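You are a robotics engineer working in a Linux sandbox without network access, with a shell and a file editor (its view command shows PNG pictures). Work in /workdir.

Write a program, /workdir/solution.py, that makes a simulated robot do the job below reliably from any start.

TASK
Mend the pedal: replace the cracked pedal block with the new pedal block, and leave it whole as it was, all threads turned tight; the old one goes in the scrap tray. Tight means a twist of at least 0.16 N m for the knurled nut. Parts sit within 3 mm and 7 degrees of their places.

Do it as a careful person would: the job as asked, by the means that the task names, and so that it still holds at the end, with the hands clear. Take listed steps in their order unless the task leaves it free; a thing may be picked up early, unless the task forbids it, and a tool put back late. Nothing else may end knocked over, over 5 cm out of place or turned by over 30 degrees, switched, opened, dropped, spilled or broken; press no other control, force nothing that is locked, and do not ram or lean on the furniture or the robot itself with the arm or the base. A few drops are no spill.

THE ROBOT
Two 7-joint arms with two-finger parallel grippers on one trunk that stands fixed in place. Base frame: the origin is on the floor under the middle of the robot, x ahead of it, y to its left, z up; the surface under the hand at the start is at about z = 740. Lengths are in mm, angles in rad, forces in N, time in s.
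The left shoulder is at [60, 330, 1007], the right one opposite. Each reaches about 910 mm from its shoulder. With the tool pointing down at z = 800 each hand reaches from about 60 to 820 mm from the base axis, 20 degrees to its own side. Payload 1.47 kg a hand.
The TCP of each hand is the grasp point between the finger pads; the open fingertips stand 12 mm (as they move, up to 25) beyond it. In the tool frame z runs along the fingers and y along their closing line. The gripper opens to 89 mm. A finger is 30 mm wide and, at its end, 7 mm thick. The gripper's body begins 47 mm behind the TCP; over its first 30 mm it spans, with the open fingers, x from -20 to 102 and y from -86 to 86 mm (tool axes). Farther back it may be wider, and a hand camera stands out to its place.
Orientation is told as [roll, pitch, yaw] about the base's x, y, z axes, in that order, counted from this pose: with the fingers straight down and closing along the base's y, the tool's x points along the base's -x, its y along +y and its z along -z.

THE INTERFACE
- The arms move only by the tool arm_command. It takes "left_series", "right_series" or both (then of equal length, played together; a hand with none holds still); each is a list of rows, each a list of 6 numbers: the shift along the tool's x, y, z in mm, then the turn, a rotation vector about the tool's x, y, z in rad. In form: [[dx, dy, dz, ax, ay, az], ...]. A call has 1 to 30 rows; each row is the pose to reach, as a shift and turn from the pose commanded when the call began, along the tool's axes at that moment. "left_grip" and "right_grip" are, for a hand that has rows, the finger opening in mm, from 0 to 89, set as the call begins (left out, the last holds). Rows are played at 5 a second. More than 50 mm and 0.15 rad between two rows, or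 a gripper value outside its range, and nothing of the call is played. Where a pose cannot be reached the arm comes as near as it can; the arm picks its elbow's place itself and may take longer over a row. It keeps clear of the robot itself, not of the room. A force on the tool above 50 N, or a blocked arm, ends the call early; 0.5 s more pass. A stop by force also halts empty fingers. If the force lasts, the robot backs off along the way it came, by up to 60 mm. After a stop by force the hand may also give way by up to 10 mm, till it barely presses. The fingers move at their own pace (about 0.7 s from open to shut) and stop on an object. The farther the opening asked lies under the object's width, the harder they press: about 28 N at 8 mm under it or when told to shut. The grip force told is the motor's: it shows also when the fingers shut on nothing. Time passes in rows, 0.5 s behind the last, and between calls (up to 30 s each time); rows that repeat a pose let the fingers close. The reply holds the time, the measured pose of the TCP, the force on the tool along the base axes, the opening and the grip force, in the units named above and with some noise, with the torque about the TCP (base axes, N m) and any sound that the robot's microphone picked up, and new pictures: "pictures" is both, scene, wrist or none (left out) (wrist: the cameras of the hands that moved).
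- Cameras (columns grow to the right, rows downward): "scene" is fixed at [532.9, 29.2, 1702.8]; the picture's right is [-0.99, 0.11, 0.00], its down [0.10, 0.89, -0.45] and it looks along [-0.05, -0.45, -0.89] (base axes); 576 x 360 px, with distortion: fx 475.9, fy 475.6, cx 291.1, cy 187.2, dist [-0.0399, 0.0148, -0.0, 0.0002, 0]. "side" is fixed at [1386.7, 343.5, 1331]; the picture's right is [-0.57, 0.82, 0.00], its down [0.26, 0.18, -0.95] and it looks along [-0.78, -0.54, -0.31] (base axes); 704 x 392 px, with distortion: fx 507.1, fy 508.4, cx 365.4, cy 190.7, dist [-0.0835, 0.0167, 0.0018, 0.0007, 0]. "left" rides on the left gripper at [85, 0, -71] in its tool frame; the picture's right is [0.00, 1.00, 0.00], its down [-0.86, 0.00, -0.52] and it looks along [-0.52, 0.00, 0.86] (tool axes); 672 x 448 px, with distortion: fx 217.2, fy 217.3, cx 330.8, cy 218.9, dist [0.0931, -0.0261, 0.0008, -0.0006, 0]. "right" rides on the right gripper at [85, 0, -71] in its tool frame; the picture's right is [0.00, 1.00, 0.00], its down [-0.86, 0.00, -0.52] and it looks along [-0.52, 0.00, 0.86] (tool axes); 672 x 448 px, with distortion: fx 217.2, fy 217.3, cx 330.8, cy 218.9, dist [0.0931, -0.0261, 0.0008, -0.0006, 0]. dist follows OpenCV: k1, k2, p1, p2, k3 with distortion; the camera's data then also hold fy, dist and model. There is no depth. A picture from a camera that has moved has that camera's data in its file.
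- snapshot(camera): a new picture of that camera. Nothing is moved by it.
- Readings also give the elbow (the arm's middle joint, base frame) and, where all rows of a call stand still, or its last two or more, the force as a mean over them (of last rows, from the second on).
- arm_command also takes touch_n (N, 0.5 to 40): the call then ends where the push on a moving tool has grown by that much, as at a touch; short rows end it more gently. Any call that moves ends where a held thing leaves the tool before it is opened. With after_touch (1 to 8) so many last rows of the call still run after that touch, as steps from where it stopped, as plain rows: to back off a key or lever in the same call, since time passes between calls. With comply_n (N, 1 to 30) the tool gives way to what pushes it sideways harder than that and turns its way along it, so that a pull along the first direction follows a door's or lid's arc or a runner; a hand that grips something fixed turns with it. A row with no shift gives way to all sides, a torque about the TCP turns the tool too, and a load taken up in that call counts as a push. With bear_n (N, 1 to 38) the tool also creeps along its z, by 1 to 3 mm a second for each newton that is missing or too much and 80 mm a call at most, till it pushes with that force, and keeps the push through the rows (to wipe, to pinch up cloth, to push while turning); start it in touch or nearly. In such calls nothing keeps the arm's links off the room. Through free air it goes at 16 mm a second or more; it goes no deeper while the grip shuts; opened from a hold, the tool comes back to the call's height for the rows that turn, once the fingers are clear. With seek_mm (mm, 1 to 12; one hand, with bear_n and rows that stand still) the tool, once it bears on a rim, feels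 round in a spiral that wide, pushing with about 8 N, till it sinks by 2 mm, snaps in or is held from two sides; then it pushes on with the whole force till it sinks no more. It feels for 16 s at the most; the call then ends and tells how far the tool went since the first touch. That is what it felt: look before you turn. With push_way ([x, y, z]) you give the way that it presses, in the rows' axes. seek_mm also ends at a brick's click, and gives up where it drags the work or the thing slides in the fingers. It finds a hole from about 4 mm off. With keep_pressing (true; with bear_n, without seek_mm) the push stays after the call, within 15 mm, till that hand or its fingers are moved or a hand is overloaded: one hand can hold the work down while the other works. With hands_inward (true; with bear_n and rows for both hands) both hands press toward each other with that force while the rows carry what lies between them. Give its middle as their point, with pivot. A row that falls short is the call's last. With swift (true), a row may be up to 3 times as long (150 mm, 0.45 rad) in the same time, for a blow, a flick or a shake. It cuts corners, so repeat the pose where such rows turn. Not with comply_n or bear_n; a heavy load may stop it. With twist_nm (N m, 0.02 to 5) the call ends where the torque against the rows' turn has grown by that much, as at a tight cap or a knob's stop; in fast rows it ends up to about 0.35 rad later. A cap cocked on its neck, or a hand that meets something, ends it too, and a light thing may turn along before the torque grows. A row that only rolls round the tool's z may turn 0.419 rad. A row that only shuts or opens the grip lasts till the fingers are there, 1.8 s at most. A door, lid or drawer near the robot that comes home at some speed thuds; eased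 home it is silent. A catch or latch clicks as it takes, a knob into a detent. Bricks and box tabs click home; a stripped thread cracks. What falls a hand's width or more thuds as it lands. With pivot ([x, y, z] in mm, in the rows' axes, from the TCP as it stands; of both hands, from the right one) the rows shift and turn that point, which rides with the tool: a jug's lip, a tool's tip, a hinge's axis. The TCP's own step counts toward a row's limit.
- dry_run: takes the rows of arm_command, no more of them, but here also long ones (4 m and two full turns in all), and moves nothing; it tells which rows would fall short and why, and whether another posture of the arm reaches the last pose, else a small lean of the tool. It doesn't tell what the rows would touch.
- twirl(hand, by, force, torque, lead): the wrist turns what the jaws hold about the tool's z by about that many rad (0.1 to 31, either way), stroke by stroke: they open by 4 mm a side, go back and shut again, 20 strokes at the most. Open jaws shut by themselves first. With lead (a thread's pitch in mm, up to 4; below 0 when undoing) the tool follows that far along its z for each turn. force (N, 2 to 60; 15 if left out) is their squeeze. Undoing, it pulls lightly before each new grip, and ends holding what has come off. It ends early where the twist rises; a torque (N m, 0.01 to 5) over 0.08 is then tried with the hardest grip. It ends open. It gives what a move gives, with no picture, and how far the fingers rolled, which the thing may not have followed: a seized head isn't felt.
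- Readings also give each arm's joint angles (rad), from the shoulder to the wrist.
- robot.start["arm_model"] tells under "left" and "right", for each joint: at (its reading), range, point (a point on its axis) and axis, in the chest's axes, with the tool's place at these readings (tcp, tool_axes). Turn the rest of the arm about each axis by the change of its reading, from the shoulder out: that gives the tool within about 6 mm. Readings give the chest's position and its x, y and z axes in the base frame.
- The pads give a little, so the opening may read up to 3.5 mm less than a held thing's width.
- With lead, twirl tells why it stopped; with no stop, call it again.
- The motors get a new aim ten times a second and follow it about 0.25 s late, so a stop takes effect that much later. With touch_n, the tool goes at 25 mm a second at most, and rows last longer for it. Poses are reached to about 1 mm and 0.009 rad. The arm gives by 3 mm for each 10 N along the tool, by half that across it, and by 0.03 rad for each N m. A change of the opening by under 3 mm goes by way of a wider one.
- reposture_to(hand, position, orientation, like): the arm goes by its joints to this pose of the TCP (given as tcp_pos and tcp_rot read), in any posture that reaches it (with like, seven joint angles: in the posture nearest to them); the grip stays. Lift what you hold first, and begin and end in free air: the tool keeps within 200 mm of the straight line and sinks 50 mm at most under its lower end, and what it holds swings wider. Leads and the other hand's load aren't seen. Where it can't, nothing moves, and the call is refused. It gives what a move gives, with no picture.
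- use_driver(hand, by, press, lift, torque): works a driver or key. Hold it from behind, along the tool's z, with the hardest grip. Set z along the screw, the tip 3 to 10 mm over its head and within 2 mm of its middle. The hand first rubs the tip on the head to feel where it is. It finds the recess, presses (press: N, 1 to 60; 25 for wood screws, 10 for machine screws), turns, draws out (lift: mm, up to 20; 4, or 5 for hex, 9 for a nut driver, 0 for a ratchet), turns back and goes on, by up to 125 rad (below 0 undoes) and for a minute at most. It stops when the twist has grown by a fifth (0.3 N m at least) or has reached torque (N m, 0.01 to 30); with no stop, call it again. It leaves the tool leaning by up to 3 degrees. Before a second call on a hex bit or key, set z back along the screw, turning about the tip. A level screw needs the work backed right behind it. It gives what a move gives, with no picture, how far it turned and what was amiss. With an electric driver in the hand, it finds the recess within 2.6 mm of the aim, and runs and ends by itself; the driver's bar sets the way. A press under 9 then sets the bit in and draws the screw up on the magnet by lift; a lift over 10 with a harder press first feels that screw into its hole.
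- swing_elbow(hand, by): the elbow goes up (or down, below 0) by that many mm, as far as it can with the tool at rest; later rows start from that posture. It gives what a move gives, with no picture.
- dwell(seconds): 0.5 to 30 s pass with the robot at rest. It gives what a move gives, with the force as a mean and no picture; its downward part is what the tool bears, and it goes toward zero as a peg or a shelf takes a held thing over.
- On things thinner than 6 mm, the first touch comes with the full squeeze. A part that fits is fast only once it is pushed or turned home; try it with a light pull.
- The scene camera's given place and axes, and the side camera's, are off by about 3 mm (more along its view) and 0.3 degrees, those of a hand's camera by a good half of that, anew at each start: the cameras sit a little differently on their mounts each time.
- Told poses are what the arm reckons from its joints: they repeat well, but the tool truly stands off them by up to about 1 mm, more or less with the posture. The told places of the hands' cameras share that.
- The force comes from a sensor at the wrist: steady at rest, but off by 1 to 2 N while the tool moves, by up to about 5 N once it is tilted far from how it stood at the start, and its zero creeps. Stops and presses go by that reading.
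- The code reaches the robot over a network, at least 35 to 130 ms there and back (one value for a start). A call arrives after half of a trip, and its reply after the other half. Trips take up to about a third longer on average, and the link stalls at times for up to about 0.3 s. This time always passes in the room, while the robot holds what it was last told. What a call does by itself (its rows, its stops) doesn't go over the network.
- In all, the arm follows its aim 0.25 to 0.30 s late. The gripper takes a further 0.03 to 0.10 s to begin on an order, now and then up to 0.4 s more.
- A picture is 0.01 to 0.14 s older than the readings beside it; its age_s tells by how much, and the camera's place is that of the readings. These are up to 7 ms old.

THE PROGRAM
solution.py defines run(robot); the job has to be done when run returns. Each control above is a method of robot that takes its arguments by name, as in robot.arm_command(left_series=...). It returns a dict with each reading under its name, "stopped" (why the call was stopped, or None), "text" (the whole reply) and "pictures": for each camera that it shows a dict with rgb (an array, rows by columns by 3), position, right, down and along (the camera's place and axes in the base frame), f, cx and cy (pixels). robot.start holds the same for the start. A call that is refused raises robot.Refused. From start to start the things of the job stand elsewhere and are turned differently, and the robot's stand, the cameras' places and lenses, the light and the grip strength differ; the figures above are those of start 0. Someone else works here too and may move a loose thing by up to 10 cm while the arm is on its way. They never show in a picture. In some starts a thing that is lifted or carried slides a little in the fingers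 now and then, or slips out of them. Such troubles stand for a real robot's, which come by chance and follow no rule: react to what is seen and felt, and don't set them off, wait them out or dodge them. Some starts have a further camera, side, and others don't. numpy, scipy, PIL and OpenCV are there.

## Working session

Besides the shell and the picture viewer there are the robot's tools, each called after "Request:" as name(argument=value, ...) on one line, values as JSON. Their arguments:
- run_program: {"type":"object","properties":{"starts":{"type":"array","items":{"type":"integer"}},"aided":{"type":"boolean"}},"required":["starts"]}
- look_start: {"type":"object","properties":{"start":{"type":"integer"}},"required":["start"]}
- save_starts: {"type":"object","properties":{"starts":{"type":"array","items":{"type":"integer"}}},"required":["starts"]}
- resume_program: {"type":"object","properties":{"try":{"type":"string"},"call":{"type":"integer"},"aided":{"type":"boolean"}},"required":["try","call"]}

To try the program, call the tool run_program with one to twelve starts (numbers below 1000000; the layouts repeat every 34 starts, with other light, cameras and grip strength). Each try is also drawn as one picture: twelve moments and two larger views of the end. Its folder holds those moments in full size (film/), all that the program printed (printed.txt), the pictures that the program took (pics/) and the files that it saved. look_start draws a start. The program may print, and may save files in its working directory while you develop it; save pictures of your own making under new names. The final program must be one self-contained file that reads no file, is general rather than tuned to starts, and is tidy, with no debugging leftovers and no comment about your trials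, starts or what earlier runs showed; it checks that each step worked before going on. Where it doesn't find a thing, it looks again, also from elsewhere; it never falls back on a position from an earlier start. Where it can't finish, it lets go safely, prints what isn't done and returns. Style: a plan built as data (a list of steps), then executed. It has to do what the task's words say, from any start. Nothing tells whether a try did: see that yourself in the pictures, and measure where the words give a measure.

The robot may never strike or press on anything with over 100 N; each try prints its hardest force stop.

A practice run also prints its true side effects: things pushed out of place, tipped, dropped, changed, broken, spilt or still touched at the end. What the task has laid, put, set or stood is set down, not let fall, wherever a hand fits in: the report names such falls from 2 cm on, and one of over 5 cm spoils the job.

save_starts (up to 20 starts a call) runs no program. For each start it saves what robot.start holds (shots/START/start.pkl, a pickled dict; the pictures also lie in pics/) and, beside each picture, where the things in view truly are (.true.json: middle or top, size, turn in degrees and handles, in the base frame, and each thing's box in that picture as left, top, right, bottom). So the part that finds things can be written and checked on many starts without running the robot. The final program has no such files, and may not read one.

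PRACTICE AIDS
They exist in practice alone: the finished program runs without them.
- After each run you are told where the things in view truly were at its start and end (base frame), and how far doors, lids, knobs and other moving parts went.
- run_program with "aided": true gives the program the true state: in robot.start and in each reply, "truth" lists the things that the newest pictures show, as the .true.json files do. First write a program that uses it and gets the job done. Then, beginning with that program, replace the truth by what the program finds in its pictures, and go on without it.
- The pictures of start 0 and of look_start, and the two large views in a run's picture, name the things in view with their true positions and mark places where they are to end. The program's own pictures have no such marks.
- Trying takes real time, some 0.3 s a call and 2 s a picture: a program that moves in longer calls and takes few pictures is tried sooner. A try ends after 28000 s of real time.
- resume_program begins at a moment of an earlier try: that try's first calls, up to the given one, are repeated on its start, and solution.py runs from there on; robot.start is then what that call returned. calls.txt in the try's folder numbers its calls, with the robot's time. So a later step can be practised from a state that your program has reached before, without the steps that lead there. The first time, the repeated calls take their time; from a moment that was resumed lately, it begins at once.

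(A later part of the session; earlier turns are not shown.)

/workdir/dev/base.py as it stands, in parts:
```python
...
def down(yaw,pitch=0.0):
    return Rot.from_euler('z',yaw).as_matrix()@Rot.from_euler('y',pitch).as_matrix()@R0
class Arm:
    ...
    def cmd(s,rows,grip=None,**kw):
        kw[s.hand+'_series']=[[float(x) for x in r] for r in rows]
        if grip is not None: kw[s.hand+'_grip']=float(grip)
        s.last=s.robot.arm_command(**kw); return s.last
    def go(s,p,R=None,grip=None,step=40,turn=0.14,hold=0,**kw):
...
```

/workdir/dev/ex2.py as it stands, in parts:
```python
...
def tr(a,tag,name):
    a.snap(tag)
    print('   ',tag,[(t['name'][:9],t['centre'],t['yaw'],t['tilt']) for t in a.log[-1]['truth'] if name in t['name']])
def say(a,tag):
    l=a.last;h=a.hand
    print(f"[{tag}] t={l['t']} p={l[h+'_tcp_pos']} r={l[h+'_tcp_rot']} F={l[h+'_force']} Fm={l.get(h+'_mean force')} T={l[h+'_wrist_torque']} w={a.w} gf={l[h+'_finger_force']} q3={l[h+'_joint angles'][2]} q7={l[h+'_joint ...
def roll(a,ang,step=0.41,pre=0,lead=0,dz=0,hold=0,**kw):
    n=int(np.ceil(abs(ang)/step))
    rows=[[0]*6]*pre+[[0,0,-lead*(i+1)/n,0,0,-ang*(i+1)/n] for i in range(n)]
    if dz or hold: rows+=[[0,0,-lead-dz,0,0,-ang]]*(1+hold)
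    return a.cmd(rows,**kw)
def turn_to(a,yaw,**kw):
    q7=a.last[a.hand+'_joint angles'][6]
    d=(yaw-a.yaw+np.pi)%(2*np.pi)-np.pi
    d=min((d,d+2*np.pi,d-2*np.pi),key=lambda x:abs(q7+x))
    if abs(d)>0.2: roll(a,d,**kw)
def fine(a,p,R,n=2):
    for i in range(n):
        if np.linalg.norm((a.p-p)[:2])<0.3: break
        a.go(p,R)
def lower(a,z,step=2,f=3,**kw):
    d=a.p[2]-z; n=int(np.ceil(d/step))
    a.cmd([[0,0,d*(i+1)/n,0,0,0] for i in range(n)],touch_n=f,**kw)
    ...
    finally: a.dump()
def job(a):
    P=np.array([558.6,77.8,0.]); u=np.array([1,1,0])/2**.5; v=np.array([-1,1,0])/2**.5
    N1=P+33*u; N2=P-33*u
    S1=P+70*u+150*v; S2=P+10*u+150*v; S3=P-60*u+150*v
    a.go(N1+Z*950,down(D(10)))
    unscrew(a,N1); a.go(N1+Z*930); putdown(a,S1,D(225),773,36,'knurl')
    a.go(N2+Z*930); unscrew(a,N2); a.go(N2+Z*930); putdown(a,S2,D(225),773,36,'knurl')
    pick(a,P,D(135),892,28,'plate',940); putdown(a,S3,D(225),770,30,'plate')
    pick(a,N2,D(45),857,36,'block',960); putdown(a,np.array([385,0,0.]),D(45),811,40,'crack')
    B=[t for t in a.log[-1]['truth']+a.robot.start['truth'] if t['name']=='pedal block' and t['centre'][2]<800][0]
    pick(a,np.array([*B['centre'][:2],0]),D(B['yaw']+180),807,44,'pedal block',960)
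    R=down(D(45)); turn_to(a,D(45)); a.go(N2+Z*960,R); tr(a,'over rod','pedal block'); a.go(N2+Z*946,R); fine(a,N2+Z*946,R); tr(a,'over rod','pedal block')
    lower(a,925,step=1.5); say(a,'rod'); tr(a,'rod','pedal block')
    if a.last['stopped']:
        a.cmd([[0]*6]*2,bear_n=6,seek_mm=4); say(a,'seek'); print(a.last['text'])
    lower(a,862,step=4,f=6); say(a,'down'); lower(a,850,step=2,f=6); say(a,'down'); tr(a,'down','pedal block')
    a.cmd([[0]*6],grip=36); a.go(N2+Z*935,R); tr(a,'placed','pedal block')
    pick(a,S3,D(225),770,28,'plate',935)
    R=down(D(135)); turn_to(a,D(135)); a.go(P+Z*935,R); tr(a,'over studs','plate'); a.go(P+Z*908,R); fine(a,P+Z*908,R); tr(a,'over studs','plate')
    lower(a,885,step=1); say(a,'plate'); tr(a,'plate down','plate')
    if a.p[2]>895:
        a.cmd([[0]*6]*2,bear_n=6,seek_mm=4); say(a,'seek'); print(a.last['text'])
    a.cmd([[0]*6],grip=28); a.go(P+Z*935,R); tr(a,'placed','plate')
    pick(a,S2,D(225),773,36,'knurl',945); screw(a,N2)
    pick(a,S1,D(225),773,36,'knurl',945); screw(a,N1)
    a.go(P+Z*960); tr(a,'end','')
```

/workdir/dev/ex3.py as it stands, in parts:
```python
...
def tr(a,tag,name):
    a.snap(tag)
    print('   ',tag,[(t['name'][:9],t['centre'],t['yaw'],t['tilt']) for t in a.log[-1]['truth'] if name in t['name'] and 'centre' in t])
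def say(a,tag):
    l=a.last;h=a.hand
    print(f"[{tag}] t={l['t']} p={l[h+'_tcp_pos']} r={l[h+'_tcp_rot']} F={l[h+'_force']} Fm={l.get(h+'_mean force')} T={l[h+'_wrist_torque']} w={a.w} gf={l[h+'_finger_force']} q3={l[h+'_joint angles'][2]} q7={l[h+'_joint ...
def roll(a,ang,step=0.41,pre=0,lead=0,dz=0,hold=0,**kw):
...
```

```bash
cd /workdir; cat $(ls -d runs/* | tail -1)/printed.txt | grep -v '^\[back' | sed -e 's/ stop=None {}//; s/Fm=None //; s/\.0,/,/g; s/\.0\]/]/g; s/knurled n/nut/g' | cut -c1-210
```

```text
[loosen] t=11.0 p=[581.6, 100.6, 897.2] r=[0, 0, 1.381] F=[0.6, -2.5, -1.6] T=[-0.07, 0.03, 0.01] w=22.5 gf=27.0 q3=-2.215 q7=-1.018 stop=None {"left joints allow a turn about the tool's z of": [2.269, -4.189]}
[up] t=14.0 p=[582.1, 100.7, 904] r=[-0.001, -0.003, 0.208] F=[0, 0.1, 0] T=[-0.01, 0.01, 0.01] w=30.4 gf=0.1 q3=-2.009 q7=-2.096 stop=None {"left joints allow a turn about the tool's z of": [1.047, -5.411]}
[stroke 6.4] t=17.6 p=[581.9, 101.1, 904.8] r=[-0.001, 0, -0.871] F=[0.3, 0.3, 0] T=[-0.05, 0.03, -0.01] w=22.1 gf=24.6 q3=-2.302 q7=2.964 stop=None {"left joints allow a turn about the tool's z of": [6.283, -0
[stroke 11.6] t=25.8 p=[582, 100.7, 903.7] r=[0, -0.001, -0.876] F=[1, -0.7, -2.3] T=[-0.03, -0.03, 0.02] w=22.1 gf=25.5 q3=-2.307 q7=2.96 stop=None {"left joints allow a turn about the tool's z of": [6.283, -0
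[stroke 16.8] t=34.0 p=[581.7, 101.3, 904.8] r=[0.002, -0.001, -0.876] F=[0, -0.4, 0.7] T=[-0.03, -0.01, 0.02] w=22.1 gf=25.0 q3=-2.281 q7=2.969 stop=None {"left joints allow a turn about the tool's z of": [6.2
[stroke 22] t=41.7 p=[581.7, 100.9, 904.4] r=[0, -0.002, -0.876] F=[-0.2, -0.4, 0.7] T=[-0.08, 0.09, 0.01] w=22.1 gf=24.5 q3=-2.279 q7=2.971 stop=None {"left joints allow a turn about the tool's z of": [6.283, 
[stroke 27.2] t=49.1 p=[582.1, 100.8, 904.3] r=[0, -0.003, -0.876] F=[0.8, -2.4, 0.2] T=[-0.11, 0.01, 0] w=22.1 gf=25.1 q3=-2.292 q7=2.964 stop=None {"left joints allow a turn about the tool's z of": [6.283, -0
[stroke 32.4] t=57.1 p=[581.6, 101.3, 904.3] r=[-0.002, -0.005, -0.871] F=[2.4, -3.1, -3.3] Fm=[2.44, -3.17, -3.29] T=[-0.08, -0.03, -0.02] w=22.1 gf=25.1 q3=-2.267 q7=2.978 stop=None {"left joints allow a turn
[stroke 37.6] t=65.8 p=[582.2, 101.9, 909] r=[0.002, 0.004, -0.874] F=[0.2, 0, -0.5] Fm=[0.21, -0.46, -0.36] T=[0, 0.03, 0] w=22.1 gf=25.1 q3=-2.26 q7=2.976 stop=None {"left joints allow a turn about the tool's
[lift] t=66.8 p=[581.7, 102, 929.1] r=[0.002, 0.004, -0.876] F=[0, 0, -0.4] T=[0, 0, 0] w=22.1 gf=25.1 q3=-2.239 q7=2.965 stop=None {"left joints allow a turn about the tool's z of": [6.283, -0.175]}
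    nut in hand [('nut', [582, 102, 903], -129, 0), ('nut', [535, 54, 874], -135, 0)]
[low] t=71.9 p=[501.6, 234.1, 778.9] r=[-0.002, 0, -2.36] F=[0.1, -0.1, -0.4] T=[0, 0.01, 0.01] w=22.1 gf=24.8 q3=-2.042 q7=1.566 stop=None {"left joints allow a turn about the tool's z of": [4.887, -1.92]}
    low [('nut', [502, 234, 752], 146, 0), ('nut', [535, 54, 874], -135, 0)]
[touch] t=73.4 p=[502.7, 234.6, 775.3] r=[-0.002, -0.002, -2.358] F=[-0.1, 0.1, 0.3] T=[-0.01, 0.01, 0.01] w=22.1 gf=25.6 q3=-2.054 q7=1.573 stop=stopped in row 4 (left hand): the force on the tool changed by a
    released [('nut', [503, 235, 749], 146, 0), ('nut', [535, 54, 874], -135, 0)]
    lies [('nut', [503, 235, 749], 146, 0), ('nut', [535, 54, 874], -135, 0)]
    lies [('nut', [503, 235, 749], 146, 0), ('nut', [535, 54, 874], -135, 0)]
[loosen] t=87.5 p=[535.2, 54.9, 897.3] r=[-0.002, -0.002, 1.372] F=[-0.9, 2.8, 1] T=[0.03, 0.02, -0.03] w=22.5 gf=26.4 q3=-1.658 q7=-0.623 stop=None {"left joints allow a turn about the tool's z of": [2.443, -4
[up] t=89.5 p=[535.9, 54, 903.6] r=[-0.007, 0.002, 0.203] F=[-0.1, -0.2, 0.1] T=[0.03, -0.01, 0.01] w=30.4 gf=0.0 q3=-1.543 q7=-1.749 stop=None {"left joints allow a turn about the tool's z of": [1.396, -5.236]
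[stroke 6.4] t=93.1 p=[535.5, 53.9, 904.2] r=[-0.002, -0.009, -0.88] F=[0.1, -0.3, -1.2] T=[-0.01, 0.03, 0.02] w=21.6 gf=24.0 q3=-2.251 q7=3.061 stop=None {"left joints allow a turn about the tool's z of": [6.2
[stroke 11.6] t=100.5 p=[535.3, 54, 904.7] r=[0, -0.009, -0.883] F=[0.2, -2.5, 0.1] T=[-0.05, 0.02, 0.01] w=22.1 gf=25.1 q3=-2.251 q7=3.06 stop=None {"left joints allow a turn about the tool's z of": [6.283, 0]
[stroke 16.8] t=108.2 p=[535.1, 54.2, 904.1] r=[0.002, -0.01, -0.878] F=[1.1, -3.4, -0.1] T=[0, 0.01, -0.01] w=22.1 gf=25.8 q3=-2.248 q7=3.065 stop=None {"left joints allow a turn about the tool's z of": [6.283
[stroke 22] t=115.6 p=[535.4, 54.4, 904.4] r=[0, -0.009, -0.881] F=[0.5, -2.8, -0.4] T=[0.01, -0.01, -0.02] w=22.1 gf=24.4 q3=-2.246 q7=3.061 stop=None {"left joints allow a turn about the tool's z of": [6.283,
[stroke 27.2] t=123.0 p=[535.7, 54.1, 904.2] r=[0.002, -0.009, -0.881] F=[0.6, -2.9, -0.4] T=[-0.1, 0.05, -0.02] w=22.1 gf=24.9 q3=-2.246 q7=3.065 stop=None {"left joints allow a turn about the tool's z of": [6
[stroke 32.4] t=131.0 p=[534.9, 54.7, 904.4] r=[0, -0.01, -0.876] F=[3, -4.1, -2.9] Fm=[2.99, -4.2, -2.87] T=[-0.09, 0, -0.02] w=22.1 gf=25.1 q3=-2.244 q7=3.065 stop=None {"left joints allow a turn about the to
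[stroke 37.6] t=139.5 p=[535, 54.7, 909.1] r=[0, -0.01, -0.885] F=[0.3, -2.4, -0.9] Fm=[0.35, -2.3, -1.04] T=[-0.07, 0.02, 0] w=22.1 gf=25.0 q3=-2.238 q7=3.054 stop=None {"left joints allow a turn about the too
[lift] t=140.5 p=[534.8, 55.6, 929.3] r=[0, -0.005, -0.883] F=[0.1, -0.1, -1] T=[0.02, 0.02, 0.01] w=22.1 gf=24.7 q3=-2.217 q7=3.044 stop=None {"left joints allow a turn about the tool's z of": [6.283, 0]}
    nut in hand [('nut', [503, 235, 749], 146, 0), ('nut', [535, 56, 902], -129, 0)]
[low] t=146.2 p=[459.4, 191.7, 779.5] r=[0, 0, -2.354] F=[-0.5, 0.1, -0.9] T=[0, -0.04, 0.02] w=21.6 gf=25.4 q3=-2.009 q7=1.653 stop=None {"left joints allow a turn about the tool's z of": [5.061, -1.745]}
    low [('nut', [503, 235, 749], 146, 0), ('nut', [460, 192, 751], 148, 0)]
[touch] t=147.6 p=[460.2, 191.3, 777.2] r=[-0.002, -0.002, -2.354] F=[0.3, 0, -0.3] T=[0.02, 0.03, 0.01] w=21.6 gf=24.9 q3=-2.019 q7=1.655 stop=stopped in row 3 (left hand): the force on the tool changed by as 
    released [('nut', [503, 235, 749], 146, 0), ('nut', [460, 192, 749], 148, 0)]
    lies [('nut', [503, 235, 749], 146, 0), ('nut', [460, 192, 749], 148, 0)]
    lies [('nut', [503, 235, 749], 146, 0), ('nut', [460, 192, 749], 148, 0)]
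    far [('pedal end', [559, 78, 870], -135, 0)]
    near [('pedal end', [559, 78, 870], -135, 0)]
    around [('pedal end', [559, 78, 870], -135, 0)]
[grip] t=159.0 p=[558.1, 77.1, 892.5] r=[0.002, 0.007, 2.356] F=[0.3, -0.2, -0.3] Fm=[0.31, -0.23, -0.33] T=[-0.01, 0.07, 0] w=17.2 gf=27.8 q3=-1.82 q7=0.222 stop=None {"left joints allow a turn about the tool'
    gripped [('pedal end', [558, 77, 870], -135, 0)]
[lift] t=160.3 p=[559.7, 77.8, 905.5] r=[0.002, -0.005, 2.356] F=[0.1, -0.2, -1.1] T=[0.02, 0.04, 0] w=17.2 gf=27.8 q3=-1.812 q7=0.206 stop=None {"left joints allow a turn about the tool's z of": [3.316, -3.142
[lift] t=161.3 p=[557.6, 77.5, 939.9] r=[-0.003, 0, 2.356] F=[0.1, -0.3, -1] T=[0.05, 0.01, 0] w=17.2 gf=27.8 q3=-1.766 q7=0.19 stop=None {"left joints allow a turn about the tool's z of": [3.316, -3.142]}
    held [('pedal end', [558, 78, 918], -135, 1)]
[low] t=167.6 p=[409.9, 141.6, 775.3] r=[0, -0.002, -2.36] F=[0.3, -0.2, -1] T=[0.03, 0.06, 0.01] w=17.2 gf=27.6 q3=-2.051 q7=1.696 stop=None {"left joints allow a turn about the tool's z of": [5.236, -1.571]}
    low [('pedal end', [410, 141, 753], -45, 0)]
[touch] t=169.2 p=[410.2, 141.4, 770.5] r=[0, 0, -2.36] F=[0.3, -0.3, -0.2] T=[0.04, 0, 0.01] w=17.2 gf=28.0 q3=-2.08 q7=1.717 stop=stopped in row 5 (left hand): the force on the tool changed by as much as was 
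    released [('pedal end', [410, 141, 748], -45, 0)]
    lies [('pedal end', [410, 141, 748], -45, 0)]
    lies [('pedal end', [410, 141, 748], -45, 0)]
    far [('pedal blo', [582, 101, 826], -135, 0), ('pedal blo', [667, 193, 776], -137, 0), ('cracked p', [535, 54, 826], -135, 0)]
    near [('pedal blo', [582, 101, 826], -135, 0), ('pedal blo', [667, 193, 776], -137, 0), ('cracked p', [535, 54, 826], -135, 0)]
    around [('pedal blo', [582, 101, 826], -135, 0), ('pedal blo', [667, 193, 776], -137, 0), ('cracked p', [535, 54, 826], -135, 0)]
[grip] t=182.1 p=[535.1, 54.5, 856.7] r=[0, -0.003, 0.784] F=[0.5, 0, -0.2] Fm=[0.37, -0.04, -0.24] T=[-0.01, 0.06, 0] w=23.9 gf=27.3 q3=-1.695 q7=-1.175 stop=None {"left joints allow a turn about the tool's z 
    gripped [('pedal blo', [582, 101, 826], -135, 0), ('pedal blo', [667, 193, 776], -137, 0), ('cracked p', [535, 55, 826], -135, 0)]
[lift] t=183.4 p=[535.1, 54.8, 870.9] r=[-0.003, 0.009, 0.785] F=[0.5, 0.2, -0.6] T=[0, 0.03, 0] w=23.9 gf=28.0 q3=-1.672 q7=-1.187 stop=None {"left joints allow a turn about the tool's z of": [1.92, -4.538]}
[lift] t=184.8 p=[535.1, 54.3, 960.2] r=[0.005, -0.003, 0.791] F=[0.3, -0.1, -0.8] T=[0.01, 0.06, 0] w=23.9 gf=28.0 q3=-1.555 q7=-1.227 stop=None {"left joints allow a turn about the tool's z of": [1.92, -4.712
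    held [('pedal blo', [582, 101, 826], -135, 0), ('pedal blo', [667, 193, 776], -137, 0), ('cracked p', [535, 54, 929], -135, 0)]
[low] t=187.9 p=[384.9, 0.1, 817.3] r=[-0.002, -0.002, 0.783] F=[-0.1, 0.1, -0.8] T=[-0.02, 0.01, 0] w=23.9 gf=28.1 q3=-1.667 q7=-0.808 stop=None {"left joints allow a turn about the tool's z of": [2.269, -4.18
    low [('cracked p', [385, 0, 786], -135, 0)]
[touch] t=189.7 p=[385.4, 0.5, 810.8] r=[-0.002, -0.003, 0.783] F=[0.3, -0.2, 0.1] T=[0.01, 0.03, 0] w=23.9 gf=27.4 q3=-1.684 q7=-0.805 stop=stopped in row 6 (left hand): the force on the tool changed by as muc
    released [('cracked p', [386, 0, 780], -135, 0)]
    lies [('cracked p', [386, 0, 780], -135, 0)]
    lies [('cracked p', [386, 0, 780], -135, 0)]
    far [('pedal blo', [582, 101, 826], -135, 0), ('pedal blo', [667, 193, 776], -137, 0), ('cracked p', [386, 0, 780], -135, 0)]
    near [('pedal blo', [582, 101, 826], -135, 0), ('pedal blo', [667, 193, 776], -137, 0), ('cracked p', [386, 0, 780], -135, 0)]
    around [('pedal blo', [582, 101, 826], -135, 0), ('pedal blo', [667, 193, 776], -137, 0), ('cracked p', [386, 0, 780], -135, 0)]
[grip] t=198.9 p=[667, 193.2, 805.8] r=[0, -0.005, 0.752] F=[0.3, -0.3, -0.2] Fm=[0.33, -0.23, -0.25] T=[0.03, 0.04, 0] w=23.9 gf=28.1 q3=-1.813 q7=-1.588 stop=None {"left joints allow a turn about the tool's z
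    gripped [('pedal blo', [582, 101, 826], -135, 0), ('pedal blo', [667, 193, 776], -137, 0), ('cracked p', [386, 0, 780], -135, 0)]
[lift] t=200.4 p=[667.4, 192.8, 821.2] r=[0.005, 0.002, 0.753] F=[0.4, 0.1, -0.6] T=[0, 0.06, -0.01] w=23.9 gf=28.3 q3=-1.796 q7=-1.6 stop=None {"left joints allow a turn about the tool's z of": [1.396, -5.061]
[lift] t=202.2 p=[666.4, 193.7, 959.4] r=[0, 0, 0.742] F=[0.4, -0.4, -0.8] T=[0.05, 0.05, 0.01] w=23.9 gf=27.9 q3=-1.677 q7=-1.682 stop=None {"left joints allow a turn about the tool's z of": [1.396, -5.061]}
    held [('pedal blo', [582, 101, 826], -135, 0), ('pedal blo', [666, 194, 930], -138, 1), ('cracked p', [386, 0, 780], -135, 0)]
    over rod [('pedal blo', [582, 101, 826], -135, 0), ('pedal blo', [536, 54, 931], -136, 1), ('cracked p', [386, 0, 780], -135, 0)]
    over rod [('pedal blo', [582, 101, 826], -135, 0), ('pedal blo', [535, 54, 917], -136, 1), ('cracked p', [386, 0, 780], -135, 0)]
[rod] t=210.3 p=[535.1, 54.6, 924.6] r=[-0.002, -0.002, 0.782] F=[0.4, 0, -0.8] T=[0, 0.07, 0] w=23.9 gf=27.6 q3=-1.592 q7=-1.215 stop=None {"left joints allow a turn about the tool's z of": [1.92, -4.712]}
    rod [('pedal blo', [582, 101, 826], -135, 0), ('pedal blo', [535, 54, 895], -136, 1), ('cracked p', [386, 0, 780], -135, 0)]
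[down] t=214.2 p=[535.4, 54.8, 861.4] r=[-0.002, -0.002, 0.782] F=[0.2, -0.3, -0.8] T=[0.04, 0.04, 0] w=23.9 gf=27.4 q3=-1.686 q7=-1.18 stop=None {"left joints allow a turn about the tool's z of": [1.92, -4.538
[down] t=216.0 p=[535.4, 54.4, 855.7] r=[-0.002, -0.002, 0.782] F=[0.8, 0.3, -0.1] T=[0.03, 0.03, -0.01] w=23.9 gf=27.9 q3=-1.696 q7=-1.176 stop=stopped in row 6 (left hand): the force on the tool changed by as
    down [('pedal blo', [582, 101, 826], -135, 0), ('pedal blo', [535, 54, 826], -136, 0), ('cracked p', [386, 0, 780], -135, 0)]
    placed [('pedal blo', [582, 101, 826], -135, 0), ('pedal blo', [535, 54, 826], -135, 0), ('cracked p', [386, 0, 780], -135, 0)]
    far [('pedal end', [410, 141, 748], -45, 0)]
    near [('pedal end', [410, 141, 748], -45, 0)]
    around [('pedal end', [410, 141, 748], -45, 0)]
[grip] t=225.7 p=[410, 141.6, 769.3] r=[0.005, 0, -2.351] F=[0.3, 0.3, -0.3] Fm=[0.27, 0.14, -0.22] T=[-0.02, 0.05, 0] w=17.2 gf=28.5 q3=-2.093 q7=1.723 stop=None {"left joints allow a turn about the tool's z o
    gripped [('pedal end', [410, 141, 748], -45, 0)]
[lift] t=227.0 p=[410.4, 141.5, 784.5] r=[-0.005, -0.002, -2.36] F=[0.2, -0.1, -1] T=[0.01, 0.04, 0] w=17.2 gf=27.2 q3=-2.0 q7=1.662 stop=None {"left joints allow a turn about the tool's z of": [5.236, -1.571]}
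[lift] t=229.0 p=[408.8, 141.5, 934.8] r=[0.003, 0.002, -2.353] F=[0.4, 0, -0.9] T=[0.01, 0.06, -0.01] w=17.2 gf=28.0 q3=-1.035 q7=1.625 stop=None {"left joints allow a turn about the tool's z of": [5.236, -1.5
    held [('pedal end', [409, 141, 914], -45, 0)]
    over studs [('pedal end', [558, 80, 913], -136, 0)]
    over studs [('pedal end', [559, 78, 887], -136, 0)]
[plate] t=241.1 p=[559.2, 77.9, 891.2] r=[0.009, 0.002, 2.356] F=[0.2, 0, 0.1] T=[0.06, 0.01, 0.01] w=17.2 gf=28.0 q3=-1.885 q7=0.182 stop=stopped in row 21 (left hand): the force on the tool changed by as much
    plate down [('pedal end', [559, 78, 870], -136, 0)]
    placed [('pedal end', [559, 78, 870], -136, 0)]
    far [('nut', [503, 235, 749], 146, 0), ('nut', [460, 192, 749], 148, 0)]
    near [('nut', [503, 235, 749], 146, 0), ('nut', [460, 192, 749], 148, 0)]
    around [('nut', [503, 235, 749], 146, 0), ('nut', [460, 192, 749], 148, 0)]
[grip] t=250.5 p=[459.2, 191.2, 773.2] r=[-0.004, -0.002, -2.356] F=[0.5, -0.3, -0.5] Fm=[0.51, -0.1, -0.32] T=[0.04, 0.08, 0] w=21.6 gf=28.2 q3=-2.169 q7=1.555 stop=None {"left joints allow a turn about the to
    gripped [('nut', [503, 235, 749], 146, 0), ('nut', [460, 192, 749], 149, 0)]
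[lift] t=251.8 p=[459.1, 190.9, 786.2] r=[0.002, 0.004, -2.355] F=[0.4, 0, -0.6] T=[0, 0.07, -0.01] w=21.6 gf=27.4 q3=-2.108 q7=1.522 stop=None {"left joints allow a turn about the tool's z of": [5.061, -1.745]
[lift] t=253.9 p=[459, 191.1, 945.7] r=[0.002, -0.003, -2.36] F=[0.5, -0.5, -1.1] T=[0.06, 0.08, -0.01] w=21.6 gf=27.8 q3=-2.009 q7=0.84 stop=None {"left joints allow a turn about the tool's z of": [4.014, -2.7
    held [('nut', [503, 235, 749], 146, 0), ('nut', [460, 192, 922], 148, 0)]
    over stud [('nut', [503, 235, 749], 146, 0), ('nut', [535, 55, 921], -136, 0)]
    over stud [('nut', [503, 235, 749], 146, 0), ('nut', [534, 55, 891], -137, 0)]
[touch] t=261.0 p=[535.6, 53.6, 903.9] r=[0, -0.002, -1.049] F=[1.1, -1.2, -0.7] T=[-0.01, 0.04, 0] w=21.6 gf=27.7 q3=-1.244 q7=2.147 stop=stopped in row 13 (left hand): the force on the tool changed by as much
    on stud [('nut', [503, 235, 749], 146, 0), ('nut', [535, 54, 880], -136, 0)]
[press] t=262.3 p=[535.6, 53.6, 903.9] r=[0, -0.002, -1.049] F=[-0.4, -0.5, 2.3] Fm=[-0.36, -0.55, 2.02] T=[0.01, 0.04, -0.01] w=21.6 gf=28.0 q3=-1.244 q7=2.147 stop=None {"left joints allow a turn about the to
[first] t=266.9 p=[536.2, 54.3, 902.9] r=[-0.002, -0.004, 0.032] F=[3.2, 0.4, 1.6] Fm=[3.02, 0.71, 1.64] T=[0.05, 0.08, 0.02] w=21.6 gf=28.2 q3=-0.372 q7=-2.684 stop=None {"left joints allow a turn about the to
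    first [('nut', [503, 235, 749], 146, 0), ('nut', [535, 54, 879], -74, 0)]
[pull] t=268.2 p=[536.2, 54.3, 902.9] r=[0, -0.005, 0.03] F=[6.2, -1.1, -4.9] Fm=[6.05, -1.08, -4.82] T=[0.01, -0.02, 0.02] w=21.6 gf=27.8 q3=-0.37 q7=-2.683 stop=None {"left joints allow a turn about the tool'
[stroke] t=277.0 p=[535.5, 54.5, 905.5] r=[-0.005, -0.005, 0.031] F=[3.1, -0.1, -0.4] T=[0.01, 0.06, 0.02] w=21.6 gf=16.2 q3=-0.346 q7=-2.676 stop=None {"left joints allow a turn about the tool's z of": [0.349,
[stroke] t=285.4 p=[534.9, 54.5, 903] r=[-0.005, -0.009, 0.024] F=[3.1, 0.5, -0.5] T=[0.01, 0.02, 0.02] w=21.6 gf=16.2 q3=-0.344 q7=-2.683 stop=None {"left joints allow a turn about the tool's z of": [0.349, -6
[stroke] t=294.0 p=[534.9, 54.3, 902.3] r=[-0.005, 0, 0.033] F=[0.7, 0.5, -0.5] T=[0.02, 0.07, 0] w=21.6 gf=15.4 q3=-0.304 q7=-2.667 stop=None {"left joints allow a turn about the tool's z of": [0.349, -6.283]}
[stroke] t=303.5 p=[535.3, 54.5, 902.3] r=[-0.005, -0.003, 0.035] F=[0.6, 0.2, -0.4] T=[-0.01, 0.08, -0.02] w=22.1 gf=15.3 q3=-0.314 q7=-2.667 stop=None {"left joints allow a turn about the tool's z of": [0.349
[stroke] t=312.4 p=[535.6, 54.5, 903.4] r=[-0.004, -0.003, 0.028] F=[0.8, 0.6, -0.4] T=[-0.01, 0.1, 0.02] w=22.1 gf=14.9 q3=-0.342 q7=-2.679 stop=None {"left joints allow a turn about the tool's z of": [0.349, 
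[stroke] t=322.1 p=[535.1, 54.4, 902.9] r=[-0.004, 0.002, 0.033] F=[0.4, 0.1, -0.4] T=[-0.02, 0.07, 0.02] w=22.1 gf=15.8 q3=-0.325 q7=-2.672 stop=None {"left joints allow a turn about the tool's z of": [0.349, 
[stroke] t=328.1 p=[535.1, 54.2, 902.6] r=[0.001, 0.002, -2.455] F=[0.8, 0.7, -0.4] T=[0, 0.1, 0.06] w=21.6 gf=14.9 q3=-0.911 q7=0.923 stop=stopped in row 6 (left hand): the torque grew by the amount asked; the
    seated [('nut', [503, 235, 749], 146, 0), ('nut', [535, 54, 874], -157, 0)]
[tight] t=334.1 p=[535.4, 54.2, 895.9] r=[-0.002, 0, -1.786] F=[0.7, 0.4, -0.4] Fm=[0.66, 0.04, -0.15] T=[-0.03, 0.11, 0.09] w=22.5 gf=27.4 q3=-1.026 q7=1.525 stop=None {"left joints allow a turn about the tool
[tight] t=335.3 p=[535.4, 54, 895.9] r=[-0.002, 0, -1.826] F=[0, 0, -0.4] Fm=[0.39, -0.13, -0.45] T=[-0.02, 0.04, 0.06] w=22.1 gf=28.2 q3=-1.019 q7=1.491 stop=None {"left joints allow a turn about the tool's z 
[tight] t=336.6 p=[535.4, 54, 895.9] r=[0, 0, -1.86] F=[0.4, 0, -0.5] Fm=[0.48, -0.09, -0.47] T=[-0.04, 0.12, 0.04] w=22.1 gf=28.1 q3=-1.011 q7=1.457 stop=None {"left joints allow a turn about the tool's z of":
[tight] t=337.8 p=[535.4, 54, 895.9] r=[0, 0, -1.902] F=[0.7, 0, -0.4] Fm=[0.44, -0.03, -0.24] T=[0.02, 0.11, 0.05] w=22.1 gf=27.8 q3=-1.004 q7=1.421 stop=None {"left joints allow a turn about the tool's z of":
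[tight] t=339.0 p=[535.4, 54.2, 895.9] r=[0, 0.002, -1.941] F=[0, 0.7, -0.2] Fm=[0.42, 0.04, -0.35] T=[-0.07, 0.09, 0.09] w=21.6 gf=27.4 q3=-0.995 q7=1.388 stop=None {"left joints allow a turn about the tool's 
[tight] t=340.2 p=[535.3, 54, 895.9] r=[0, 0.002, -1.984] F=[0.6, -0.4, -0.4] Fm=[0.41, -0.11, -0.28] T=[0.02, 0.01, 0.09] w=21.6 gf=27.5 q3=-0.986 q7=1.349 stop=None {"left joints allow a turn about the tool's
[tight] t=341.4 p=[535.3, 54, 895.9] r=[0, 0.002, -2.026] F=[1.5, -0.1, -0.2] Fm=[0.4, 0.12, -0.17] T=[0.03, 0.05, 0.08] w=21.6 gf=28.3 q3=-0.977 q7=1.312 stop=None {"left joints allow a turn about the tool's z
[tight] t=342.7 p=[535.3, 54, 895.9] r=[0, 0.002, -2.059] F=[0, -0.2, 0] Fm=[0.32, -0.03, -0.16] T=[-0.04, 0.07, 0.23] w=21.6 gf=28.1 q3=-0.97 q7=1.283 stop=None {"left joints allow a turn about the tool's z of
[tight] t=343.9 p=[535.3, 54.2, 895.9] r=[0, 0.002, -2.105] F=[-0.7, 0.5, 0.4] Fm=[0.3, -0.15, -0.18] T=[-0.07, 0.15, 0.16] w=22.1 gf=27.8 q3=-0.962 q7=1.243 stop=None {"left joints allow a turn about the tool'
[tight] t=345.1 p=[535.5, 54.2, 895.9] r=[-0.005, -0.003, -2.14] F=[1.1, 0.3, -0.3] Fm=[0.62, 0.43, -0.11] T=[0.05, 0.04, 0.11] w=22.1 gf=27.9 q3=-0.951 q7=1.208 stop=None {"left joints allow a turn about the t
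[tight] t=346.3 p=[535.4, 54.1, 895.9] r=[-0.005, -0.001, -2.181] F=[-0.9, 0.3, 0.5] Fm=[0.2, 0.06, -0.1] T=[-0.06, 0.08, 0.19] w=22.1 gf=28.1 q3=-0.942 q7=1.171 stop=None {"left joints allow a turn about the t
[tight] t=347.6 p=[535.4, 54.2, 895.9] r=[-0.004, -0.002, -2.222] F=[-0.6, 0.4, -0.2] Fm=[0.34, -0.05, -0.2] T=[-0.1, 0.02, 0.18] w=22.1 gf=27.7 q3=-0.955 q7=1.124 stop=None {"left joints allow a turn about the
    tight [('nut', [503, 235, 749], 146, 0), ('nut', [535, 54, 874], -166, 0)]
    far [('nut', [503, 235, 749], 146, 0), ('nut', [535, 54, 874], -166, 0)]
    near [('nut', [503, 235, 749], 146, 0), ('nut', [535, 54, 874], -166, 0)]
    around [('nut', [503, 235, 749], 146, 0), ('nut', [535, 54, 874], -166, 0)]
[grip] t=357.0 p=[501.7, 233.4, 773.2] r=[0, 0.002, -2.356] F=[0.6, 0.1, -0.4] Fm=[0.52, 0.08, -0.37] T=[-0.02, 0.08, 0] w=22.1 gf=28.0 q3=-0.883 q7=0.571 stop=None {"left joints allow a turn about the tool's z
    gripped [('nut', [503, 235, 749], 146, 0), ('nut', [535, 54, 874], -166, 0)]
[lift] t=358.3 p=[501.9, 233, 787.4] r=[0, 0.002, -2.356] F=[0.4, 0.1, -0.6] T=[-0.02, 0.08, -0.01] w=22.1 gf=27.7 q3=-0.925 q7=0.604 stop=None {"left joints allow a turn about the tool's z of": [4.014, -2.793]
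[lift] t=360.5 p=[502.5, 233.4, 944.9] r=[-0.002, -0.004, -2.356] F=[0.5, 0.2, -0.9] T=[-0.03, 0.07, 0] w=22.1 gf=27.8 q3=-1.321 q7=1.105 stop=None {"left joints allow a turn about the tool's z of": [4.887, -1.
    held [('nut', [504, 235, 920], 147, 0), ('nut', [535, 54, 874], -166, 0)]
    over stud [('nut', [581, 103, 921], -139, 0), ('nut', [535, 54, 874], -166, 0)]
    over stud [('nut', [581, 103, 891], -139, 0), ('nut', [535, 54, 874], -166, 0)]
[touch] t=371.0 p=[582.6, 100.5, 905.1] r=[-0.004, 0.007, -1.053] F=[0.6, -0.5, -0.1] T=[-0.05, 0.06, 0] w=21.6 gf=28.6 q3=-0.901 q7=2.194 stop=stopped in row 14 (left hand): the force on the tool changed by as
    on stud [('nut', [582, 102, 881], -136, 5), ('nut', [535, 54, 874], -166, 0)]
[press] t=372.3 p=[582.6, 100.6, 905.1] r=[-0.003, 0.003, -1.054] F=[0.9, -2.3, 1.8] Fm=[0.61, -1.8, 1.56] T=[-0.08, 0.07, 0] w=21.6 gf=28.0 q3=-0.899 q7=2.192 stop=None {"left joints allow a turn about the too
[first] t=376.9 p=[582.9, 101.1, 904.1] r=[0.004, -0.002, 0.031] F=[3, 0.4, 1.5] Fm=[2.86, 0.27, 1.37] T=[0, 0, -0.02] w=21.6 gf=28.1 q3=-0.063 q7=-2.712 stop=None {"left joints allow a turn about the tool's z 
    first [('nut', [582, 101, 880], -73, 0), ('nut', [535, 54, 874], -166, 0)]
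[pull] t=378.2 p=[582.9, 101.1, 904.1] r=[0.004, -0.002, 0.031] F=[6.1, -1, -4.7] Fm=[6.08, -1.02, -4.56] T=[-0.04, -0.11, -0.01] w=21.6 gf=27.6 q3=-0.061 q7=-2.712 stop=None {"left joints allow a turn about th
[stroke] t=386.8 p=[581, 100.9, 905.7] r=[-0.002, 0, 0.032] F=[0.7, -0.5, -0.2] T=[0, 0.07, 0.01] w=21.6 gf=16.4 q3=-0.031 q7=-2.707 stop=None {"left joints allow a turn about the tool's z of": [0.349, -6.283]}
[stroke] t=395.5 p=[581.4, 101.1, 902.7] r=[0, 0.002, 0.028] F=[0.4, -1.2, -0.3] T=[-0.02, 0.08, -0.01] w=22.1 gf=15.6 q3=-0.017 q7=-2.707 stop=None {"left joints allow a turn about the tool's z of": [0.349, -6
[stroke] t=403.1 p=[581.3, 100.9, 902.3] r=[0.004, 0.002, 0.026] F=[-1.4, -2, -0.4] T=[-0.03, 0.11, 0.02] w=22.1 gf=15.9 q3=-0.024 q7=-2.707 stop=None {"left joints allow a turn about the tool's z of": [0.349, 
[stroke] t=412.0 p=[581.9, 101, 902.9] r=[0.002, 0.007, 0.023] F=[-1.7, -1.5, -0.1] T=[-0.03, 0.09, 0.02] w=21.6 gf=16.0 q3=-0.033 q7=-2.716 stop=None {"left joints allow a turn about the tool's z of": [0.349, 
[stroke] t=422.2 p=[581.9, 100.9, 903] r=[0.002, 0.007, 0.026] F=[-1.6, -1.2, -0.1] T=[-0.06, 0.11, 0.02] w=21.6 gf=15.7 q3=-0.005 q7=-2.705 stop=None {"left joints allow a turn about the tool's z of": [0.349, 
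[stroke] t=431.0 p=[581.6, 101.1, 902.1] r=[-0.002, 0.005, 0.03] F=[-4.2, -0.7, 0.3] T=[-0.02, 0.15, 0.03] w=21.6 gf=16.0 q3=-0.009 q7=-2.704 stop=None {"left joints allow a turn about the tool's z of": [0.349,
[stroke] t=440.0 p=[582.6, 101.8, 902.6] r=[0.007, 0.002, 1.087] F=[0.2, 1.3, 0] T=[0, 0.08, -0.03] w=21.6 gf=15.7 q3=-0.136 q7=-1.682 stop=stopped in row 13 (left hand): the torque grew by the amount asked; th
    seated [('nut', [582, 101, 874], 46, 0), ('nut', [535, 54, 874], -166, 0)]
[tight] t=447.5 p=[582.2, 102.3, 897] r=[0.006, -0.002, -1.785] F=[-0.8, 2.8, 0.3] Fm=[-0.57, 2.4, 0.25] T=[-0.04, 0.02, 0.04] w=22.5 gf=27.7 q3=-0.663 q7=1.552 stop=None {"left joints allow a turn about the to
[tight] t=448.7 p=[582.2, 102.2, 897] r=[0.005, 0, -1.826] F=[-0.3, 2.7, -0.3] Fm=[-0.75, 2.61, 0.27] T=[-0.04, 0.07, 0.07] w=22.5 gf=28.5 q3=-0.654 q7=1.515 stop=None {"left joints allow a turn about the tool'
[tight] t=449.9 p=[582.2, 102.2, 897] r=[0.005, 0.002, -1.871] F=[-0.8, 2.8, 0.2] Fm=[-0.68, 2.66, 0.09] T=[-0.03, 0.03, 0.07] w=22.5 gf=27.8 q3=-0.648 q7=1.475 stop=None {"left joints allow a turn about the to
[tight] t=451.1 p=[582.2, 102.1, 897] r=[0.007, 0.003, -1.904] F=[-1.3, 3.1, 0] Fm=[-0.94, 2.99, 0.05] T=[-0.03, 0.02, 0.08] w=22.5 gf=27.8 q3=-0.641 q7=1.445 stop=None {"left joints allow a turn about the tool
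[tight] t=452.3 p=[582.3, 102.1, 897] r=[0.002, 0.004, -1.944] F=[1.8, 0.6, -0.2] Fm=[1.12, 1.07, -0.17] T=[0.05, 0.19, 0.07] w=22.5 gf=27.9 q3=-0.632 q7=1.407 stop=None {"left joints allow a turn about the too
[tight] t=453.5 p=[582.4, 102, 897] r=[0.002, 0.004, -1.983] F=[2.3, -0.3, -0.1] Fm=[0.73, 0.24, 0.13] T=[0.05, 0.14, 0.08] w=22.5 gf=27.7 q3=-0.625 q7=1.37 stop=None {"left joints allow a turn about the tool's
[tight] t=454.8 p=[582.5, 102.2, 897] r=[0.001, 0.004, -2.025] F=[-0.7, 0.9, 0.6] Fm=[0.65, 0.24, -0.08] T=[-0.08, 0.03, 0.12] w=22.5 gf=27.9 q3=-0.616 q7=1.332 stop=None {"left joints allow a turn about the to
[tight] t=456.0 p=[582.2, 101.8, 896.9] r=[-0.002, 0.004, -2.068] F=[0.7, 0.7, -0.1] Fm=[0.33, 1.11, -0.04] T=[0.02, 0.16, 0.11] w=22.5 gf=28.3 q3=-0.607 q7=1.293 stop=None {"left joints allow a turn about the 
[tight] t=457.2 p=[582.1, 101.7, 896.9] r=[0.002, 0.002, -2.105] F=[0.3, 0.4, -0.3] Fm=[0.43, 0.38, -0.11] T=[-0.07, 0.09, 0.09] w=22.5 gf=28.5 q3=-0.6 q7=1.257 stop=None {"left joints allow a turn about the to
[tight] t=458.4 p=[582.3, 101.8, 896.8] r=[0.002, 0.002, -2.148] F=[1.7, 0.4, -0.1] Fm=[0.81, 0.23, -0.18] T=[-0.02, 0.13, 0.07] w=22.5 gf=27.7 q3=-0.592 q7=1.216 stop=None {"left joints allow a turn about the 
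[tight] t=459.6 p=[582.3, 101.8, 896.8] r=[0.002, 0.002, -2.187] F=[-0.2, 0.4, 0.3] Fm=[0.59, 0, -0.22] T=[-0.02, 0.16, 0.07] w=22.1 gf=28.1 q3=-0.585 q7=1.18 stop=None {"left joints allow a turn about the tool
[tight] t=460.8 p=[582.4, 101.9, 896.8] r=[0.002, 0.002, -2.229] F=[1.8, 0, -0.3] Fm=[0.83, 0.21, -0.19] T=[-0.06, 0.04, 0.07] w=22.1 gf=28.1 q3=-0.576 q7=1.141 stop=None {"left joints allow a turn about the to
    tight [('nut', [582, 101, 874], 31, 0), ('nut', [535, 54, 874], -166, 0)]
Traceback (most recent call last):
  File "solution.py", line 113, in run
    try: job(a)
         ~~~^^^
  File "solution.py", line 140, in job
    a.go(P+Z*960); tr(a,'end','')
                   ~~^^^^^^^^^^^^
  File "solution.py", line 44, in tr
    print('   ',tag,[(t['name'][:9],t['centre'],t['yaw'],t['tilt']) for t in a.log[-1]['truth'] if name in t['name']])
                                    ~^^^^^^^^^^
KeyError: 'centre'
```

```bash
cd /workdir; python3 - <<'E'
s=open('dev/ex2.py').read()
s=s[:s.index('def job(a)')].replace("if name in t['name']","if name in t['name'] and 'centre' in t").replace("('left_','right_','chest')","('left','right','chest')")
s+='''
def job(a):
    robot=a.robot
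    P=np.array([629.3,7.1,0.]); u=np.array([1,1,0])/2**.5; v=np.array([-1,1,0])/2**.5
    N=P+33*u
    turn_to(a,D(45)); a.go(P+Z*1040+v*60,down(D(45))); tr(a,'survey','knurl')
    a.go(P+Z*930,down(D(45))); 
    for y in (45,135,225):
        turn_to(a,D(y)); a.go(P+Z*930,down(D(y))); tr(a,'cal','knurl')
    a.cmd([[0]*6],grip=10); a.go(P+Z*909); lower(a,897,step=1); say(a,'cap'); a.go(P+Z*925)
    a.go(N+Z*925,down(D(190)),grip=31); a.go(N+Z*896,down(D(190))); fine(a,N+Z*896,down(D(190)))
    a.cmd([[0]*6],grip=0); 
    roll(a,1.2,step=0.2); say(a,'loosen'); tr(a,'loose','knurl')
    for tq in (0.22,0.22,0.3,0.4):
        a.last=robot.twirl(hand='left',by=1.5,force=30,torque=tq,lead=1.0); say(a,f'twirl {tq}'); tr(a,'tw','knurl')
        a.cmd([[0,0,-10,0,0,0]],grip=31); turn_to(a,D(260)); a.go(N+Z*906,down(D(260))); a.go(N+Z*896,down(D(260))); fine(a,N+Z*896,down(D(260)))
    print(a.last['text'])
    a.go(N+Z*940)
'''
open('dev/ex3.py','w').write(s)
E
cat dev/base.py dev/ex3.py > solution.py
```

```text
(no output)
```

Request:
run_program(starts=[31], aided=true)

```text
start 31: the program ran to its end; ended at 87 s after 56 calls; force stops 0; side effects: none; picture: runs/009_start31/film.png
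truly, at the start (base frame, mm): pedal block middle [653.0, 30.0, 826.0], turned -135.0 degrees; pedal block middle [554.0, -38.0, 776.0], turned 7.0 degrees; pedal barrel middle [629.0, 7.0, 825.0], turned -135.0 degrees; pedal end plate middle [629.0, 7.0, 870.0], turned -135.0 degrees; knurled nut middle [653.0, 30.0, 874.0], turned -135.0 degrees; knurled nut middle [606.0, -16.0, 874.0], turned -135.0 degrees; cracked pedal block middle [606.0, -16.0, 826.0], turned -135.0 degrees; scrap tray top [484.0, -95.0, 744.0], turned -135.0 degrees; scrap tray middle [484.0, -95.0, 755.0], turned -135.0 degrees
truly, at the end (base frame, mm): pedal block middle [653.0, 30.0, 826.0], turned -135.0 degrees; pedal block middle [554.0, -38.0, 776.0], turned 7.0 degrees; pedal barrel middle [629.0, 7.0, 825.0], turned -135.0 degrees; pedal end plate middle [629.0, 7.0, 870.0], turned -135.0 degrees; knurled nut middle [653.0, 30.0, 874.0], turned -161.0 degrees; knurled nut middle [606.0, -16.0, 874.0], turned -135.0 degrees; cracked pedal block middle [606.0, -16.0, 826.0], turned -135.0 degrees; scrap tray top [484.0, -95.0, 744.0], turned -135.0 degrees; leaflet middle [729.0, -146.0, 873.0], turned -137.0 degrees; scrap tray middle [484.0, -95.0, 755.0], turned -135.0 degrees; rubber pad middle [847.0, 239.0, 755.0], turned -135.0 degrees; saddle washer middle [803.0, 284.0, 758.0], turned -135.0 degrees; nose spacer middle [936.0, 150.0, 771.0], turned -135.0 degrees; saddle wing nut middle [758.0, 328.0, 760.0], turned -45.0 degrees; rubber pad middle [892.0, 284.0, 755.0], turned -135.0 degrees; spring cup middle [937.0, 240.0, 754.0], turned -135.0 degrees
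 hand)': "the force on the tool changed by as much as was asked; the commanded pose now lies on the row's line, as far along as the tool got"}
[loosen] t=26.4 p=[653.0, 30.4, 896.4] r=[-0.002, -0.002, -1.766] F=[-0.1, 0.0, 0.1] Fm=None T=[-0.02, -0.03, 0.03] w=22.5 gf=28.4 q3=-1.089 q7=1.471 stop=None {}
    loose [('knurled n', [653.0, 30.0, 874.0], -66.0, 0), ('knurled n', [606.0, -16.0, 874.0], -135.0, 0)]
[twirl 0.22] t=33.2 p=[653.5, 32.1, 895.8] r=[-0.007, 0.001, 3.018] F=[1.9, 1.8, -1.0] Fm=[1.64, 1.39, -0.83] T=[0.04, -0.09, 0.01] w=33.5 gf=0.0 q3=-0.525 q7=0.159 stop=None {'fingers rolled': 1.501, 'strokes': 2}
    tw [('knurled n', [653.0, 30.0, 874.0], -144.0, 0), ('knurled n', [606.0, -16.0, 874.0], -135.0, 0)]
[twirl 0.22] t=51.6 p=[653.0, 31.2, 896.5] r=[0.0, 0.0, -2.023] F=[-0.1, -0.1, -0.2] Fm=[-0.21, -0.12, -0.09] T=[0.01, -0.03, 0.0] w=32.8 gf=0.1 q3=-0.702 q7=1.337 stop=the twist at the wrist rose to the torque asked for {'fingers rolled': 0.175, 'strokes': 2}
    tw [('knurled n', [653.0, 30.0, 874.0], -159.0, 0), ('knurled n', [606.0, -16.0, 874.0], -135.0, 0)]
[twirl 0.3] t=65.7 p=[652.9, 32.0, 895.3] r=[-0.005, 0.0, 3.035] F=[2.6, 2.1, -1.5] Fm=[2.03, 1.73, -1.1] T=[0.02, -0.14, 0.03] w=34.0 gf=0.1 q3=-0.19 q7=0.295 stop=None {'fingers rolled': 1.501, 'strokes': 2}
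    tw [('knurled n', [653.0, 30.0, 874.0], -160.0, 0), ('knurled n', [606.0, -16.0, 874.0], -135.0, 0)]
[twirl 0.4] t=79.8 p=[654.2, 31.5, 895.2] r=[-0.002, 0.007, 3.034] F=[1.8, 1.8, -0.3] Fm=[0.92, 1.26, -0.11] T=[0.02, -0.09, 0.02] w=34.0 gf=0.1 q3=-0.045 q7=0.344 stop=None {'fingers rolled': 1.501, 'strokes': 2}
    tw [('knurled n', [653.0, 30.0, 874.0], -161.0, 0), ('knurled n', [606.0, -16.0, 874.0], -135.0, 0)]
t: 86.0
left_tcp_pos: [652.2, 30.0, 895.7]
left_tcp_rot: [-0.004, 0.002, -1.746]
left_force: [0.0, 0.0, 0.0]
left_wrist_torque: [0.0, -0.02, 0.0]
left_gripper_width: 30.8
left_finger_force: 0.0
left_joint angles: [0.644, 0.78, -0.291, 1.141, 0.213, 1.253, 1.763]
left_elbow: [262.1, 197.0, 1179.9]
right_tcp_pos: [280.0, -329.8, 1159.9]
right_tcp_rot: [0.001, -0.002, 0.002]
right_force: [0.2, -0.3, 0.0]
right_wrist_torque: [0.05, 0.02, 0.0]
right_gripper_width: 88.8
right_finger_force: 0.1
right_joint angles: [0.908, -0.93, -0.387, 2.098, -0.328, 1.918, -2.59]
right_elbow: [-51.0, -504.1, 1220.9]
left joints allow a turn about the tool's z of: [5.236, -1.396]
chest position: [-0.1, -0.0, 1007.0]
chest axes: [[1.0, 0.0, 0.0], [0.0, 1.0, 0.0], [0.0, 0.0, 1.0]]
```

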